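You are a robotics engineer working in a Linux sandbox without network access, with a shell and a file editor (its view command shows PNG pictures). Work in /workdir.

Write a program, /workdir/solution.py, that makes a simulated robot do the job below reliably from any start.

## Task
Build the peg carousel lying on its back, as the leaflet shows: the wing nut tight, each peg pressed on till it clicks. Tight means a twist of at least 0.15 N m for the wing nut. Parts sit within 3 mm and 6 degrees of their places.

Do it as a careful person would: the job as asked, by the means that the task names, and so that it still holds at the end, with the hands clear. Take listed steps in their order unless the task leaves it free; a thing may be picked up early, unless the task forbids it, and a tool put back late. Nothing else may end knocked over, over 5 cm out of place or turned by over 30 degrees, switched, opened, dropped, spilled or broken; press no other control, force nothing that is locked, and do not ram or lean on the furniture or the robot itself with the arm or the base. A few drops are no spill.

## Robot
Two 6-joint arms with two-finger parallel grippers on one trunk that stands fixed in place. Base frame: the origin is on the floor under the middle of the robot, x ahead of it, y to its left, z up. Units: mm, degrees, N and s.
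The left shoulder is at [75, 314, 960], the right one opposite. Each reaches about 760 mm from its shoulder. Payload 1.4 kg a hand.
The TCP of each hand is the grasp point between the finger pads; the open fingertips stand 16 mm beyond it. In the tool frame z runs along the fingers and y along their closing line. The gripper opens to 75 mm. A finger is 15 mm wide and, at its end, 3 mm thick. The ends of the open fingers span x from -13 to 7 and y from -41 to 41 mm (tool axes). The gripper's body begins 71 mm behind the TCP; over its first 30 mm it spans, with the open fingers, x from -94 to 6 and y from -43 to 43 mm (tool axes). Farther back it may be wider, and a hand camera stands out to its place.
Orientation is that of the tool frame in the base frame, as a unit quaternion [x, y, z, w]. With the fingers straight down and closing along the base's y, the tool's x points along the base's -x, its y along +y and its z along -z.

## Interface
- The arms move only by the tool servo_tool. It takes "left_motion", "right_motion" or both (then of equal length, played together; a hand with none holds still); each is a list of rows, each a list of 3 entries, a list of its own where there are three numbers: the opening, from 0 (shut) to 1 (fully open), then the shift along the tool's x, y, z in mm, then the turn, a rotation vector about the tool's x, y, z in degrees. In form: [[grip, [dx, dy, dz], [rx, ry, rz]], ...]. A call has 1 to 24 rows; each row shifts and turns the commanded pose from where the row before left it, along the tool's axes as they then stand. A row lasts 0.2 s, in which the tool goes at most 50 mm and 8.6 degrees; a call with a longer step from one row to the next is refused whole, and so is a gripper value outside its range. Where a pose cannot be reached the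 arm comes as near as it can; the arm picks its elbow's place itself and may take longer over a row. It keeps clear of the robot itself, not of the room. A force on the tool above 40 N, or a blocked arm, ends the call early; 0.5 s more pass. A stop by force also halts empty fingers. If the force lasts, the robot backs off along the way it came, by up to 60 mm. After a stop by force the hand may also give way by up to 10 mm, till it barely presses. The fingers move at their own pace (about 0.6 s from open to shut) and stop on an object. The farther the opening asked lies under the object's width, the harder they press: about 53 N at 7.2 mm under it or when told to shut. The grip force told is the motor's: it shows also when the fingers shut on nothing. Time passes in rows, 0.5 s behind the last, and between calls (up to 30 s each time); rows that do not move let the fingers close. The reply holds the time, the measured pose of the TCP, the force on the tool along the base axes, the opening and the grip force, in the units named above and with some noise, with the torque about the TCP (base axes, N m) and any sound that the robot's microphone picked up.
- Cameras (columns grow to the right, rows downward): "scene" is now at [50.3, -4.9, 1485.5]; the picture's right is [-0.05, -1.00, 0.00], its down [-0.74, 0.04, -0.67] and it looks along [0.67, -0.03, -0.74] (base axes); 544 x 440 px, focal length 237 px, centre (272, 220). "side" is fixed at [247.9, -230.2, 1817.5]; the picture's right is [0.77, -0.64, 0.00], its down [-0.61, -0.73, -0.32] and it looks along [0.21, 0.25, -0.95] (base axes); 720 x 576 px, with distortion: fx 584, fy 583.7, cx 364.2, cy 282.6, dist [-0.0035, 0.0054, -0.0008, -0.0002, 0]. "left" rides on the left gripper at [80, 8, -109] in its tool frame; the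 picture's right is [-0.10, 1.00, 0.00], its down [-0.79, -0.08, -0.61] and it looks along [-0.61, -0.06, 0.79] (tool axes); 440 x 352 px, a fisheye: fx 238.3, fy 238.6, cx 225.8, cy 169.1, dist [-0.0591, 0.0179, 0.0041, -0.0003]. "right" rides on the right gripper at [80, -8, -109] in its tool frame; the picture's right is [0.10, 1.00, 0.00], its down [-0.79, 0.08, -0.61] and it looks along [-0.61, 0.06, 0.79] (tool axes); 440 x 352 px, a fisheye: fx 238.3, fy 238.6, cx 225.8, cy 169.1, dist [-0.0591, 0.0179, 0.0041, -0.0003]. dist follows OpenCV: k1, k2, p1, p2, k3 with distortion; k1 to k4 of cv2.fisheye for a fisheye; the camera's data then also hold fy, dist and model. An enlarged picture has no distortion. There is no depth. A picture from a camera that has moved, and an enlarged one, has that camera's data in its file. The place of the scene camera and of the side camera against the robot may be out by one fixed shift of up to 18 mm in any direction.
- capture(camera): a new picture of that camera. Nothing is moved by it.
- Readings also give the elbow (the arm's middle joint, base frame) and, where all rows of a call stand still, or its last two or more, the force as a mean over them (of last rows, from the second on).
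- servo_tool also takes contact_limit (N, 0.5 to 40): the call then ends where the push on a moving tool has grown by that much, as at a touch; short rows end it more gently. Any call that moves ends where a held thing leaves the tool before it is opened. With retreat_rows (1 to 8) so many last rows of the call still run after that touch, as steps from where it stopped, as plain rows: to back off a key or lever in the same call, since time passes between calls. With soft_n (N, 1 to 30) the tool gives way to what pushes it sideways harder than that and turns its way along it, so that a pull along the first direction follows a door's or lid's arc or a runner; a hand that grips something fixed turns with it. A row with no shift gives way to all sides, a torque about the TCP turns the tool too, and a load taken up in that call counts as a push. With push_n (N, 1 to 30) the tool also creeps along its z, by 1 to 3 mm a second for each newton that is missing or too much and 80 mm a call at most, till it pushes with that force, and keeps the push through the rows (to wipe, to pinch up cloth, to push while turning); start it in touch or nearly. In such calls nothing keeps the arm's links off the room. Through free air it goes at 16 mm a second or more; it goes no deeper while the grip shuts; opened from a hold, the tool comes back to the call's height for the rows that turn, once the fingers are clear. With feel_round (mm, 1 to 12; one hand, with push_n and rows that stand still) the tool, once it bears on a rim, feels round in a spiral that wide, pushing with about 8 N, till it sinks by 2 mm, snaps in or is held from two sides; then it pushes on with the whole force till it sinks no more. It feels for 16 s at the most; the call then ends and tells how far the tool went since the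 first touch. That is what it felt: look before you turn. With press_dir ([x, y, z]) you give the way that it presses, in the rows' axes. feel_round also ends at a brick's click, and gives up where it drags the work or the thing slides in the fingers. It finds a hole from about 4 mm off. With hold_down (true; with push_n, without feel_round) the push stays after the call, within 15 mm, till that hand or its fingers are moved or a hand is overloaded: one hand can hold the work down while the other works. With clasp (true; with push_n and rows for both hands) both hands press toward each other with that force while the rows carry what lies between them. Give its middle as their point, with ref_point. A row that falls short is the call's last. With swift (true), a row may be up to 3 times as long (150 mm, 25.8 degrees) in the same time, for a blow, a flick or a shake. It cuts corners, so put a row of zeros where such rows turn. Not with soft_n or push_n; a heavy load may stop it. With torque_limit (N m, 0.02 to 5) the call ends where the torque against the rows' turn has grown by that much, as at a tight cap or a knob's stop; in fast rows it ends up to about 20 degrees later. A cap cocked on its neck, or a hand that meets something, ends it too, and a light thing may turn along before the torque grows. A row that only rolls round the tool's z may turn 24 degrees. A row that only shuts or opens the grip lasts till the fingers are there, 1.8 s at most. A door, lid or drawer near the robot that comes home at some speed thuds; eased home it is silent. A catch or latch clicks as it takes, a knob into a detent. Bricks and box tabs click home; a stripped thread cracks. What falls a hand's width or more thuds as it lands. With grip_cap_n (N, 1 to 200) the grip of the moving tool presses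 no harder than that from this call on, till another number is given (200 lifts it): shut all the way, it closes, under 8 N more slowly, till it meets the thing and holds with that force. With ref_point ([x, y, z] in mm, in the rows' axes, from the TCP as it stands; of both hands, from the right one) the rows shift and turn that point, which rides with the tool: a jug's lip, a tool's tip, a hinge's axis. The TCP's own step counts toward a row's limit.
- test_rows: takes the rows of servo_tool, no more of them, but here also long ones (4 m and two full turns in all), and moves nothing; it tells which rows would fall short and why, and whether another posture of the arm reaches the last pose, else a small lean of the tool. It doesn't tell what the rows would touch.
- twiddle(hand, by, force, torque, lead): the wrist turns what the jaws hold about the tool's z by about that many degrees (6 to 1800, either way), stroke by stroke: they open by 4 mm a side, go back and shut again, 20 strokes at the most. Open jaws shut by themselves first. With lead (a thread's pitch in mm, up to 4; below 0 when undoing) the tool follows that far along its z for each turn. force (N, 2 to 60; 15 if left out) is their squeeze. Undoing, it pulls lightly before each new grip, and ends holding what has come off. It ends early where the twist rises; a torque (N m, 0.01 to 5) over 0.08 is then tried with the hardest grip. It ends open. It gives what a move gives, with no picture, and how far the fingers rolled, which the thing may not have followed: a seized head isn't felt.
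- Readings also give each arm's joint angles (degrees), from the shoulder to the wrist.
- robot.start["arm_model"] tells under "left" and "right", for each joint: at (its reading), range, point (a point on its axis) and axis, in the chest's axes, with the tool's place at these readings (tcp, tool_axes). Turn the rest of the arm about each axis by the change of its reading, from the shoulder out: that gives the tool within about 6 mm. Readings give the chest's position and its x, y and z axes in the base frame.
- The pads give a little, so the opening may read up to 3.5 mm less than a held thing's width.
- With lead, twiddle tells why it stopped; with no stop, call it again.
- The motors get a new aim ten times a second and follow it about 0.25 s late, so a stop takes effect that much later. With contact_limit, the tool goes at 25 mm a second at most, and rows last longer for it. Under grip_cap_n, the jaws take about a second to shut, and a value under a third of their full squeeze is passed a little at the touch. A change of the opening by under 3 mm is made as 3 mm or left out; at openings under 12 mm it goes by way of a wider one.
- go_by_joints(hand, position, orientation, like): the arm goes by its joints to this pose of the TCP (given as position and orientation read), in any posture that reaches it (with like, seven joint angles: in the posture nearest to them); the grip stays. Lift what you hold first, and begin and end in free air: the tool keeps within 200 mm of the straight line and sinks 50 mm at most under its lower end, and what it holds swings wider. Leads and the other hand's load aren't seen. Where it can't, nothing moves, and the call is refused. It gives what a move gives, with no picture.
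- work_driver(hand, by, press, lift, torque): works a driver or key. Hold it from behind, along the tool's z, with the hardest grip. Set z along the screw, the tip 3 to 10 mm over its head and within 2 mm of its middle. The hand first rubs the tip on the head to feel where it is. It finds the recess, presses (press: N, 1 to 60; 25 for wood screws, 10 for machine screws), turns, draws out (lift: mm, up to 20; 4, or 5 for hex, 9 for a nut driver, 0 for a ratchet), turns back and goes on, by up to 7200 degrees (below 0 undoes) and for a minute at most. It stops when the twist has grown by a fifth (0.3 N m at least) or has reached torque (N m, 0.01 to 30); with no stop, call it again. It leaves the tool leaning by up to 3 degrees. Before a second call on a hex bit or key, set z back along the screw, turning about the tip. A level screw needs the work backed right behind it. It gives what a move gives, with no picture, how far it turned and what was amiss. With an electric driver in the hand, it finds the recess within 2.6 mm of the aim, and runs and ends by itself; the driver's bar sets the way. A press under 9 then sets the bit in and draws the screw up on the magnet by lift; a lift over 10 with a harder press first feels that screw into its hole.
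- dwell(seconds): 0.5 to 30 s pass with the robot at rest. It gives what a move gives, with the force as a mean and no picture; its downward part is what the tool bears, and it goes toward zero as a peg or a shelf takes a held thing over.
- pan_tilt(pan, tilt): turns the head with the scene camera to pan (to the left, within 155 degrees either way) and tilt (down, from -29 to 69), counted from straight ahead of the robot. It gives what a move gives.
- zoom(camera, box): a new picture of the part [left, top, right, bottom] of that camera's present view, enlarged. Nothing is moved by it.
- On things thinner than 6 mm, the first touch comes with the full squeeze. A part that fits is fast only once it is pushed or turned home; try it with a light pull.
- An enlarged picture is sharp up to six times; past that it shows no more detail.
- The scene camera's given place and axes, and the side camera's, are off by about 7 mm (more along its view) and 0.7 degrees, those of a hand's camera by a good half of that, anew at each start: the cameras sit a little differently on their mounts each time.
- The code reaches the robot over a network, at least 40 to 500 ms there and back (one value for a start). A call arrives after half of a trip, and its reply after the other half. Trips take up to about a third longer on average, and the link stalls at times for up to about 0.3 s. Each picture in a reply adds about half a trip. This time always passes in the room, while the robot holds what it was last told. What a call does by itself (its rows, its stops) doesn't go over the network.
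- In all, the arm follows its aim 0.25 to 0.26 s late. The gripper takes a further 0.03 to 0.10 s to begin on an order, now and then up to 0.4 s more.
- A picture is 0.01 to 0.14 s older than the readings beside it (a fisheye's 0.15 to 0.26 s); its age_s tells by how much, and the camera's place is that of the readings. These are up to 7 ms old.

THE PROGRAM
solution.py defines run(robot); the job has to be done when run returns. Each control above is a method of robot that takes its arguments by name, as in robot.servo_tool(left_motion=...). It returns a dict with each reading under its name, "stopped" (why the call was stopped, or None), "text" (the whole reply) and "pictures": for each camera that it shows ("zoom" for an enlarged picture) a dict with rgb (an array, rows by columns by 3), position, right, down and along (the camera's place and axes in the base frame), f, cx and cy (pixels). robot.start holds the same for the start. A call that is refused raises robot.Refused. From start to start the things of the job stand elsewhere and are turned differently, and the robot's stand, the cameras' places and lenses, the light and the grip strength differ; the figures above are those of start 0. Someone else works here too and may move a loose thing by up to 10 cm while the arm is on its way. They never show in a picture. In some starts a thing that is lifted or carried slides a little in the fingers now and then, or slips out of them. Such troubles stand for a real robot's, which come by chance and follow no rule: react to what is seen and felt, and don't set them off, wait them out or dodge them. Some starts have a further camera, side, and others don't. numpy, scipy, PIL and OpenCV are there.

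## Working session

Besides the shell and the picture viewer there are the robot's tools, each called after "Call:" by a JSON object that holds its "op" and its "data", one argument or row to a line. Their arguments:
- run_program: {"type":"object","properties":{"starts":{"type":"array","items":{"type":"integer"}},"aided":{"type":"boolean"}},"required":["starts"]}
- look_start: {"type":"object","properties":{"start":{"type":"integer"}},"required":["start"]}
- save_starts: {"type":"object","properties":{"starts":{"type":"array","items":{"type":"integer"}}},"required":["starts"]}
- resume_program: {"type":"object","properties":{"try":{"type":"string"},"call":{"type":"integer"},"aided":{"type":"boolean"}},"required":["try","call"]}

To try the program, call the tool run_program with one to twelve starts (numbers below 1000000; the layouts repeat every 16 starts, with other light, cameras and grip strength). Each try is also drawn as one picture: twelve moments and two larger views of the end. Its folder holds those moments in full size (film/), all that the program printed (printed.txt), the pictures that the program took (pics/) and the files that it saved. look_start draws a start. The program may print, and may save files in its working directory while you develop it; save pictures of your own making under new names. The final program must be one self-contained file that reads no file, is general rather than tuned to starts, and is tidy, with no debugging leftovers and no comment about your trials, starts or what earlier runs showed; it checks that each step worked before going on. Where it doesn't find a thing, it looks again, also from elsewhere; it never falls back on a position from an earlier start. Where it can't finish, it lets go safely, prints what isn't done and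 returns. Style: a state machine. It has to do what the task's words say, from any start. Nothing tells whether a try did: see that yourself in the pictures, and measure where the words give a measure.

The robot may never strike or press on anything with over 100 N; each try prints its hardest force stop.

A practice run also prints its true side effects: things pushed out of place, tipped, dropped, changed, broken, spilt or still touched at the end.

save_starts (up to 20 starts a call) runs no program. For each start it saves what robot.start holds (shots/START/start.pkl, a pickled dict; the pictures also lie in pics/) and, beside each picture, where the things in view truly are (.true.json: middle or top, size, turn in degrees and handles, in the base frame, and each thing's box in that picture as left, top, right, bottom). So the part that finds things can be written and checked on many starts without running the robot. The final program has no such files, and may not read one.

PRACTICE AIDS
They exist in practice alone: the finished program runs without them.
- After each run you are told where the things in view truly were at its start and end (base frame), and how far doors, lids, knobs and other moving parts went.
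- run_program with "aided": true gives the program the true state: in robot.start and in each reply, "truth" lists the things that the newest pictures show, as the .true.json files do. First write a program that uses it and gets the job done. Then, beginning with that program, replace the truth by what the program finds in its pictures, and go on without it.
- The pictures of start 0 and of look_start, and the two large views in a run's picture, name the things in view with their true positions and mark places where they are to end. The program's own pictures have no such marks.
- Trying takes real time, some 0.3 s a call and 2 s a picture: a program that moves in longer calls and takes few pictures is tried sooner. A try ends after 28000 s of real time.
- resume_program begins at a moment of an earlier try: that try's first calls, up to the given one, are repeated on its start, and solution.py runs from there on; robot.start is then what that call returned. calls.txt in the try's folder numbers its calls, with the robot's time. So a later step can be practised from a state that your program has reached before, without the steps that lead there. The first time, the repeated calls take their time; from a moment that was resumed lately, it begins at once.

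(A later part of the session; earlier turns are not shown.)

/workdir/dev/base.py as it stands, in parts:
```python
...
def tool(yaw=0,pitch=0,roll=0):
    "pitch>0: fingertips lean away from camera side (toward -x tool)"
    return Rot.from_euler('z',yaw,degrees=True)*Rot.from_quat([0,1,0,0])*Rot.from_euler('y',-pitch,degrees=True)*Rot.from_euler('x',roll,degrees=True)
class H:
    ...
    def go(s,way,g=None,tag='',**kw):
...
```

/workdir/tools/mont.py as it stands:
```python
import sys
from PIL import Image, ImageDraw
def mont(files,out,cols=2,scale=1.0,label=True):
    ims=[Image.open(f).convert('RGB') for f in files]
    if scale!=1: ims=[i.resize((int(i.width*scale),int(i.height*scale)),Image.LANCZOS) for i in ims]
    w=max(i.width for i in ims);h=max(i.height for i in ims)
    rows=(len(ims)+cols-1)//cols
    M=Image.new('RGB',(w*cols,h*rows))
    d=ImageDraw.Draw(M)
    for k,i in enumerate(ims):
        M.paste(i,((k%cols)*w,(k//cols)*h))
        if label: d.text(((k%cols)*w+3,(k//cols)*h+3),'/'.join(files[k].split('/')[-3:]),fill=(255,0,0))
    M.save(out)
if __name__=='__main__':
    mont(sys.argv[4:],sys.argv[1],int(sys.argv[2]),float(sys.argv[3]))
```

View /workdir/v/p.png

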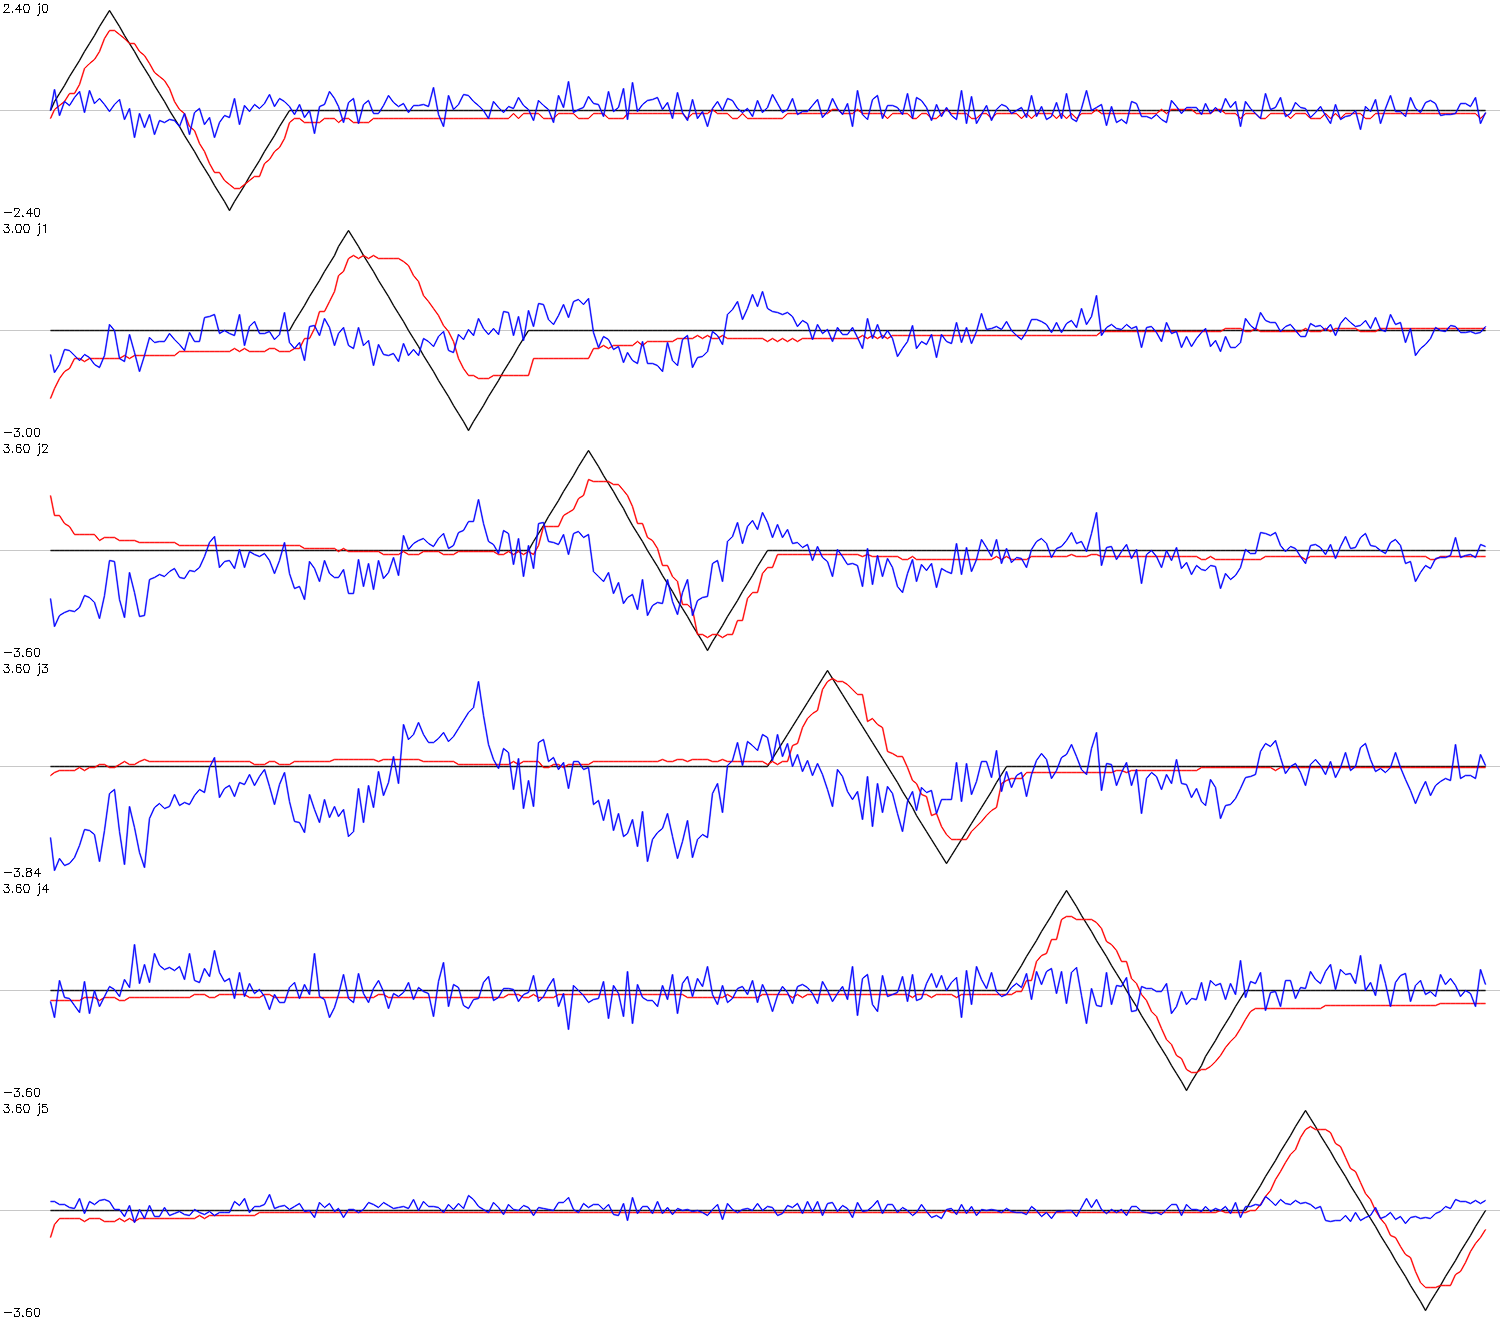

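```bash
cd /workdir; cat >> dev/base.py <<'EOF'
CAM={'left':np.array([80,8,-109.]),'right':np.array([80,-8,-109.])}
def fish(pic,P):
    d=np.atleast_2d(P)-pic['position']
    x,y,z=d@pic['right'],d@pic['down'],d@pic['along']
    r=np.hypot(x,y)+1e-9; th=np.arctan2(r,z); k=pic['dist']
    td=th*(1+k[0]*th**2+k[1]*th**4+k[2]*th**6+k[3]*th**8)
    return np.c_[pic['f']*td*x/r+pic['cx'],pic['fy']*td*y/r+pic['cy']]
def shot(robot,h,P,half):
    pic=robot.capture(camera=h)['pictures'][h]
    u,v=fish(pic,np.array(P,float))[0]
    s=half/np.linalg.norm(P-pic['position'])*238
    box=[max(0,u-s*1.25),max(0,v-s),min(440,u+s*1.25),min(352,v+s)]
    r=robot.zoom(camera=h,box=[float(b) for b in box]); print(np.round(box),r['text'],r['pictures']['zoom']['rgb'].shape)
    return r['pictures']['zoom']
EOF
cat > solution.py <<'EOF'
import sys; sys.path.insert(0,'/workdir/dev')
from base import *
def run(robot):
    L=H(robot,'left'); R=H(robot,'right')
    def view(Hd,P,yaw,pitch,off,half):
        P=np.array(P,float); Rr=tool(yaw,pitch)
        p=P-Rr.apply(off)
        Hd.go([(p+[0,0,50],Rr),(p,Rr),(p,Rr),(p,Rr)])
        shot(robot,Hd.h,P,half)
        Hd.go([(p+[0,0,50],Rr)],tag=None)
    hub=[510,109,755]
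    view(L,hub,-20,10,[30,0,75],55)
    view(L,hub,-40,35,[-10,0,85],50)
    view(L,hub,-60,50,[-10,0,85],45)
    view(L,hub,60,-5,[55,0,65],55)
    arm=[414,337,758]
    view(L,arm,0,35,[-10,0,65],55)
    view(L,arm,0,50,[-10,0,75],55)
    view(L,[418,385,758],0,50,[-10,0,75],22)
    view(L,[410,290,758],0,50,[-10,0,75],22)
    view(L,arm,-90,0,[50,0,65],60)
    view(L,[418,385,758],-90,0,[50,0,55],22)
    view(L,[410,290,758],90,20,[0,0,55],22)
    L.go([([300,450,950],tool())])
    peg=[462,-208,781]
    view(R,peg,0,35,[-10,0,95],45)
    view(R,peg,0,50,[-10,0,95],45)
    view(R,[462,-208,755],0,50,[-10,0,105],20)
    view(R,[462,-208,805],0,50,[-10,0,75],20)
    view(R,[463,-133,781],-80,35,[-10,0,95],45)
    view(R,[463,-133,781],80,0,[50,0,95],45)
    view(R,[623,-160,749],10,30,[20,0,125],38)
    view(R,[622,-265,755],0,30,[20,0,125],28)
    view(R,[622,-265,755],0,45,[0,0,125],28)
EOF
```

```text
(no output)
```

Call:
{"op": "run_program", "data": {
  "starts": [0]
}}

```text
start 0: the program ran to its end; ended at 112 s after 83 calls; force stops 0; side effects: none; picture: runs/006_start0/film.png
truly, at the start (base frame, mm): carousel hub middle [474.0, 116.0, 761.0], turned 79.0 degrees; carousel arm middle [414.0, 337.0, 758.0], turned -95.0 degrees; carousel arm middle [457.0, 333.0, 758.0], turned -95.0 degrees; carousel arm middle [500.0, 330.0, 758.0], turned -95.0 degrees; carousel arm middle [543.0, 326.0, 758.0], turned -95.0 degrees; carousel arm middle [586.0, 323.0, 758.0], turned -95.0 degrees; carousel arm middle [629.0, 319.0, 758.0], turned -95.0 degrees; locking disc middle [623.0, -160.0, 749.0], turned -91.0 degrees; swivel peg middle [463.0, -133.0, 781.0], turned -91.0 degrees; swivel peg middle [462.0, -208.0, 781.0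], turned -91.0 degrees; swivel peg middle [462.0, -283.0, 781.0], turned -91.0 degrees; swivel peg middle [533.0, -134.0, 781.0], turned -91.0 degrees; swivel peg middle [532.0, -209.0, 781.0], turned -91.0 degrees; swivel peg middle [532.0, -284.0, 781.0], turned -91.0 degrees; wing nut middle [622.0, -265.0, 755.0], turned -91.0 degrees; arm tray middle [522.0, 328.0, 746.0], turned -95.0 degrees
truly, at the end (base frame, mm): carousel hub middle [474.0, 116.0, 761.0], turned 79.0 degrees; carousel arm middle [414.0, 337.0, 758.0], turned -95.0 degrees; carousel arm middle [457.0, 333.0, 758.0], turned -95.0 degrees; carousel arm middle [500.0, 330.0, 758.0], turned -95.0 degrees; carousel arm middle [543.0, 326.0, 758.0], turned -95.0 degrees; carousel arm middle [586.0, 323.0, 758.0], turned -95.0 degrees; carousel arm middle [629.0, 319.0, 758.0], turned -95.0 degrees; locking disc middle [623.0, -160.0, 749.0], turned -91.0 degrees; swivel peg middle [463.0, -133.0, 781.0], turned -91.0 degrees; swivel peg middle [462.0, -208.0, 781.0], turned -91.0 degrees; swivel peg middle [462.0, -283.0, 781.0], turned -91.0 degrees; swivel peg middle [533.0, -134.0, 781.0], turned -91.0 degrees; swivel peg middle [532.0, -209.0, 781.0], turned -91.0 degrees; swivel peg middle [532.0, -284.0, 781.0], turned -91.0 degrees; wing nut middle [622.0, -265.0, 755.0], turned -91.0 degrees; peg tray middle [547.0, -209.0, 746.0], turned -91.0 degrees
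rr [ 3.   3.8 -3.6] [-0.3 -0.9 -2. ] F [0.8, 1.7, 2.6] w 74.9 clk 39.5 None
[193.  97. 259. 149.] 6.44 times; it has an f, cx and cy of its own (440, 440, 3)
 left [414. 287. 823.] err [5.3 2.9 3. ] [-1.  -1.9 -0.6] F [0.5, 0.3, 2.2] w 74.9 clk 46.0 None
[108.   0. 307. 137.] 1.58 times; it has an f, cx and cy of its own (440, 440, 3)
 left [418. 335. 813.] err [6.9 0.3 5.6] [-0.6 -2.1 -1.1] F [1.6, 0.2, 1.9] w 74.9 clk 50.4 None
[166.  27. 242.  88.] 4.84 times; it has an f, cx and cy of its own (440, 440, 3)
 left [410.  271.2 809.7] err [2.2 3.3 2.9] [-0.9 -1.8 -1.6] F [0.5, 0.5, 1.9] w 74.9 clk 59.9 None
[197.  88. 269. 145.] 5.79 times; it has an f, cx and cy of its own (440, 440, 3)
 left [300. 450. 950.] err [ 5.8  5.7 -6.3] [ 1.4 -1.8  1.7] F [-4.0, -2.4, -1.3] w 74.9 clk 65.4 None
 right [ 399.3 -208.   853.1] err [-0.3  0.1  5.7] [ 0.3 -0.   0.6] F [0.0, -1.7, 1.9] w 74.9 clk 68.4 None
[165.  59. 283. 153.] 3.31 times; it has an f, cx and cy of its own (440, 440, 3)
 right [ 382.8 -208.   834.4] err [0.4 0.4 2.8] [0.1 0.4 0.3] F [1.1, 0.1, 2.4] w 74.9 clk 72.7 None
[165.  60. 285. 156.] 3.27 times; it has an f, cx and cy of its own (440, 440, 3)
 right [ 375.1 -208.   814.8] err [-0.1  2.4  2.2] [0.2 0.5 0.5] F [-0.4, -1.5, 3.4] w 74.9 clk 76.8 None
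[196.  84. 247. 125.] 6.89 times; it has an f, cx and cy of its own (440, 440, 3)
 right [ 398.1 -208.   845.5] err [-0.7  0.4  3.8] [ 0.1 -0.1 -0.7] F [-0.8, 0.4, 2.8] w 74.9 clk 81.0 None
[197.  93. 254. 139.] 6.89 times; it has an f, cx and cy of its own (440, 440, 3)
 right [452.1 -71.3 853.1] err [  3.7 -15.6  54.5] [-0.8 -3.9 10.7] F [-4.5, -5.0, -1.6] w 74.9 clk 86.1 None
[168.   7. 279.  96.] 3.13 times; it has an f, cx and cy of its own (440, 440, 3)
 right [471.7 -83.8 876. ] err [ -2.5 -13.6  13.8] [-1.  -2.6  8.4] F [0.6, 1.0, 1.4] w 74.9 clk 95.0 None
[181.  17. 300. 112.] 2.97 times; it has an f, cx and cy of its own (440, 440, 3)
 right [ 578.5 -167.8  867.3] err [7.  7.5 9.4] [-0.5 -1.4  9.9] F [4.0, 1.2, 1.3] w 74.9 clk 100.8 None
[173.  19. 267.  94.] 3.87 times; it has an f, cx and cy of its own (440, 440, 3)
 right [ 576.8 -265.   873.3] err [21.5  6.2 10.4] [-1.  -1.3  8.9] F [3.4, 0.5, 0.3] w 74.9 clk 105.3 None
[188.  18. 260.  75.] 5.11 times; it has an f, cx and cy of its own (440, 440, 3)
 right [ 533.6 -265.   843.4] err [24.9 -3.2 15.7] [-1.2 -2.2  8.3] F [0.5, 0.2, 2.0] w 74.9 clk 109.5 None
[190.  32. 262.  90.] 5.24 times; it has an f, cx and cy of its own (440, 440, 3)
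```

```bash
cd /workdir; d=$(ls -d runs/* | tail -1); z=($(ls $d/pics/*zoom.png)); python3 tools/mont.py v/a.png 2 2 ${z[@]:0:4}; python3 tools/mont.py v/b.png 3 1.5 ${z[@]:4:7};  python3 tools/mont.py v/c.png 3 1.5 ${z[@]:11:9}; ls $d/pics
```

```text
000_left.json
000_left.png
000_right.json
000_right.png
000_scene.json
000_scene.png
000_side.json
000_side.png
002_left.json
002_left.png
003_zoom.json
003_zoom.png
007_left.json
007_left.png
008_zoom.json
008_zoom.png
012_left.json
012_left.png
013_zoom.json
013_zoom.png
017_left.json
017_left.png
018_zoom.json
018_zoom.png
022_left.json
022_left.png
023_zoom.json
023_zoom.png
026_left.json
026_left.png
027_zoom.json
027_zoom.png
031_left.json
031_left.png
032_zoom.json
032_zoom.png
036_left.json
036_left.png
037_zoom.json
037_zoom.png
041_left.json
041_left.png
042_zoom.json
042_zoom.png
045_left.json
045_left.png
046_zoom.json
046_zoom.png
052_left.json
052_left.png
053_zoom.json
053_zoom.png
058_right.json
058_right.png
059_zoom.json
059_zoom.png
063_right.json
063_right.png
064_zoom.json
064_zoom.png
068_right.json
068_right.png
069_zoom.json
069_zoom.png
072_right.json
072_right.png
073_zoom.json
073_zoom.png
077_right.json
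077_right.png
078_zoom.json
078_zoom.png
084_right.json
084_right.png
085_zoom.json
085_zoom.png
089_right.json
089_right.png
090_zoom.json
090_zoom.png
093_right.json
093_right.png
094_zoom.json
094_zoom.png
098_right.json
098_right.png
099_zoom.json
099_zoom.png
```

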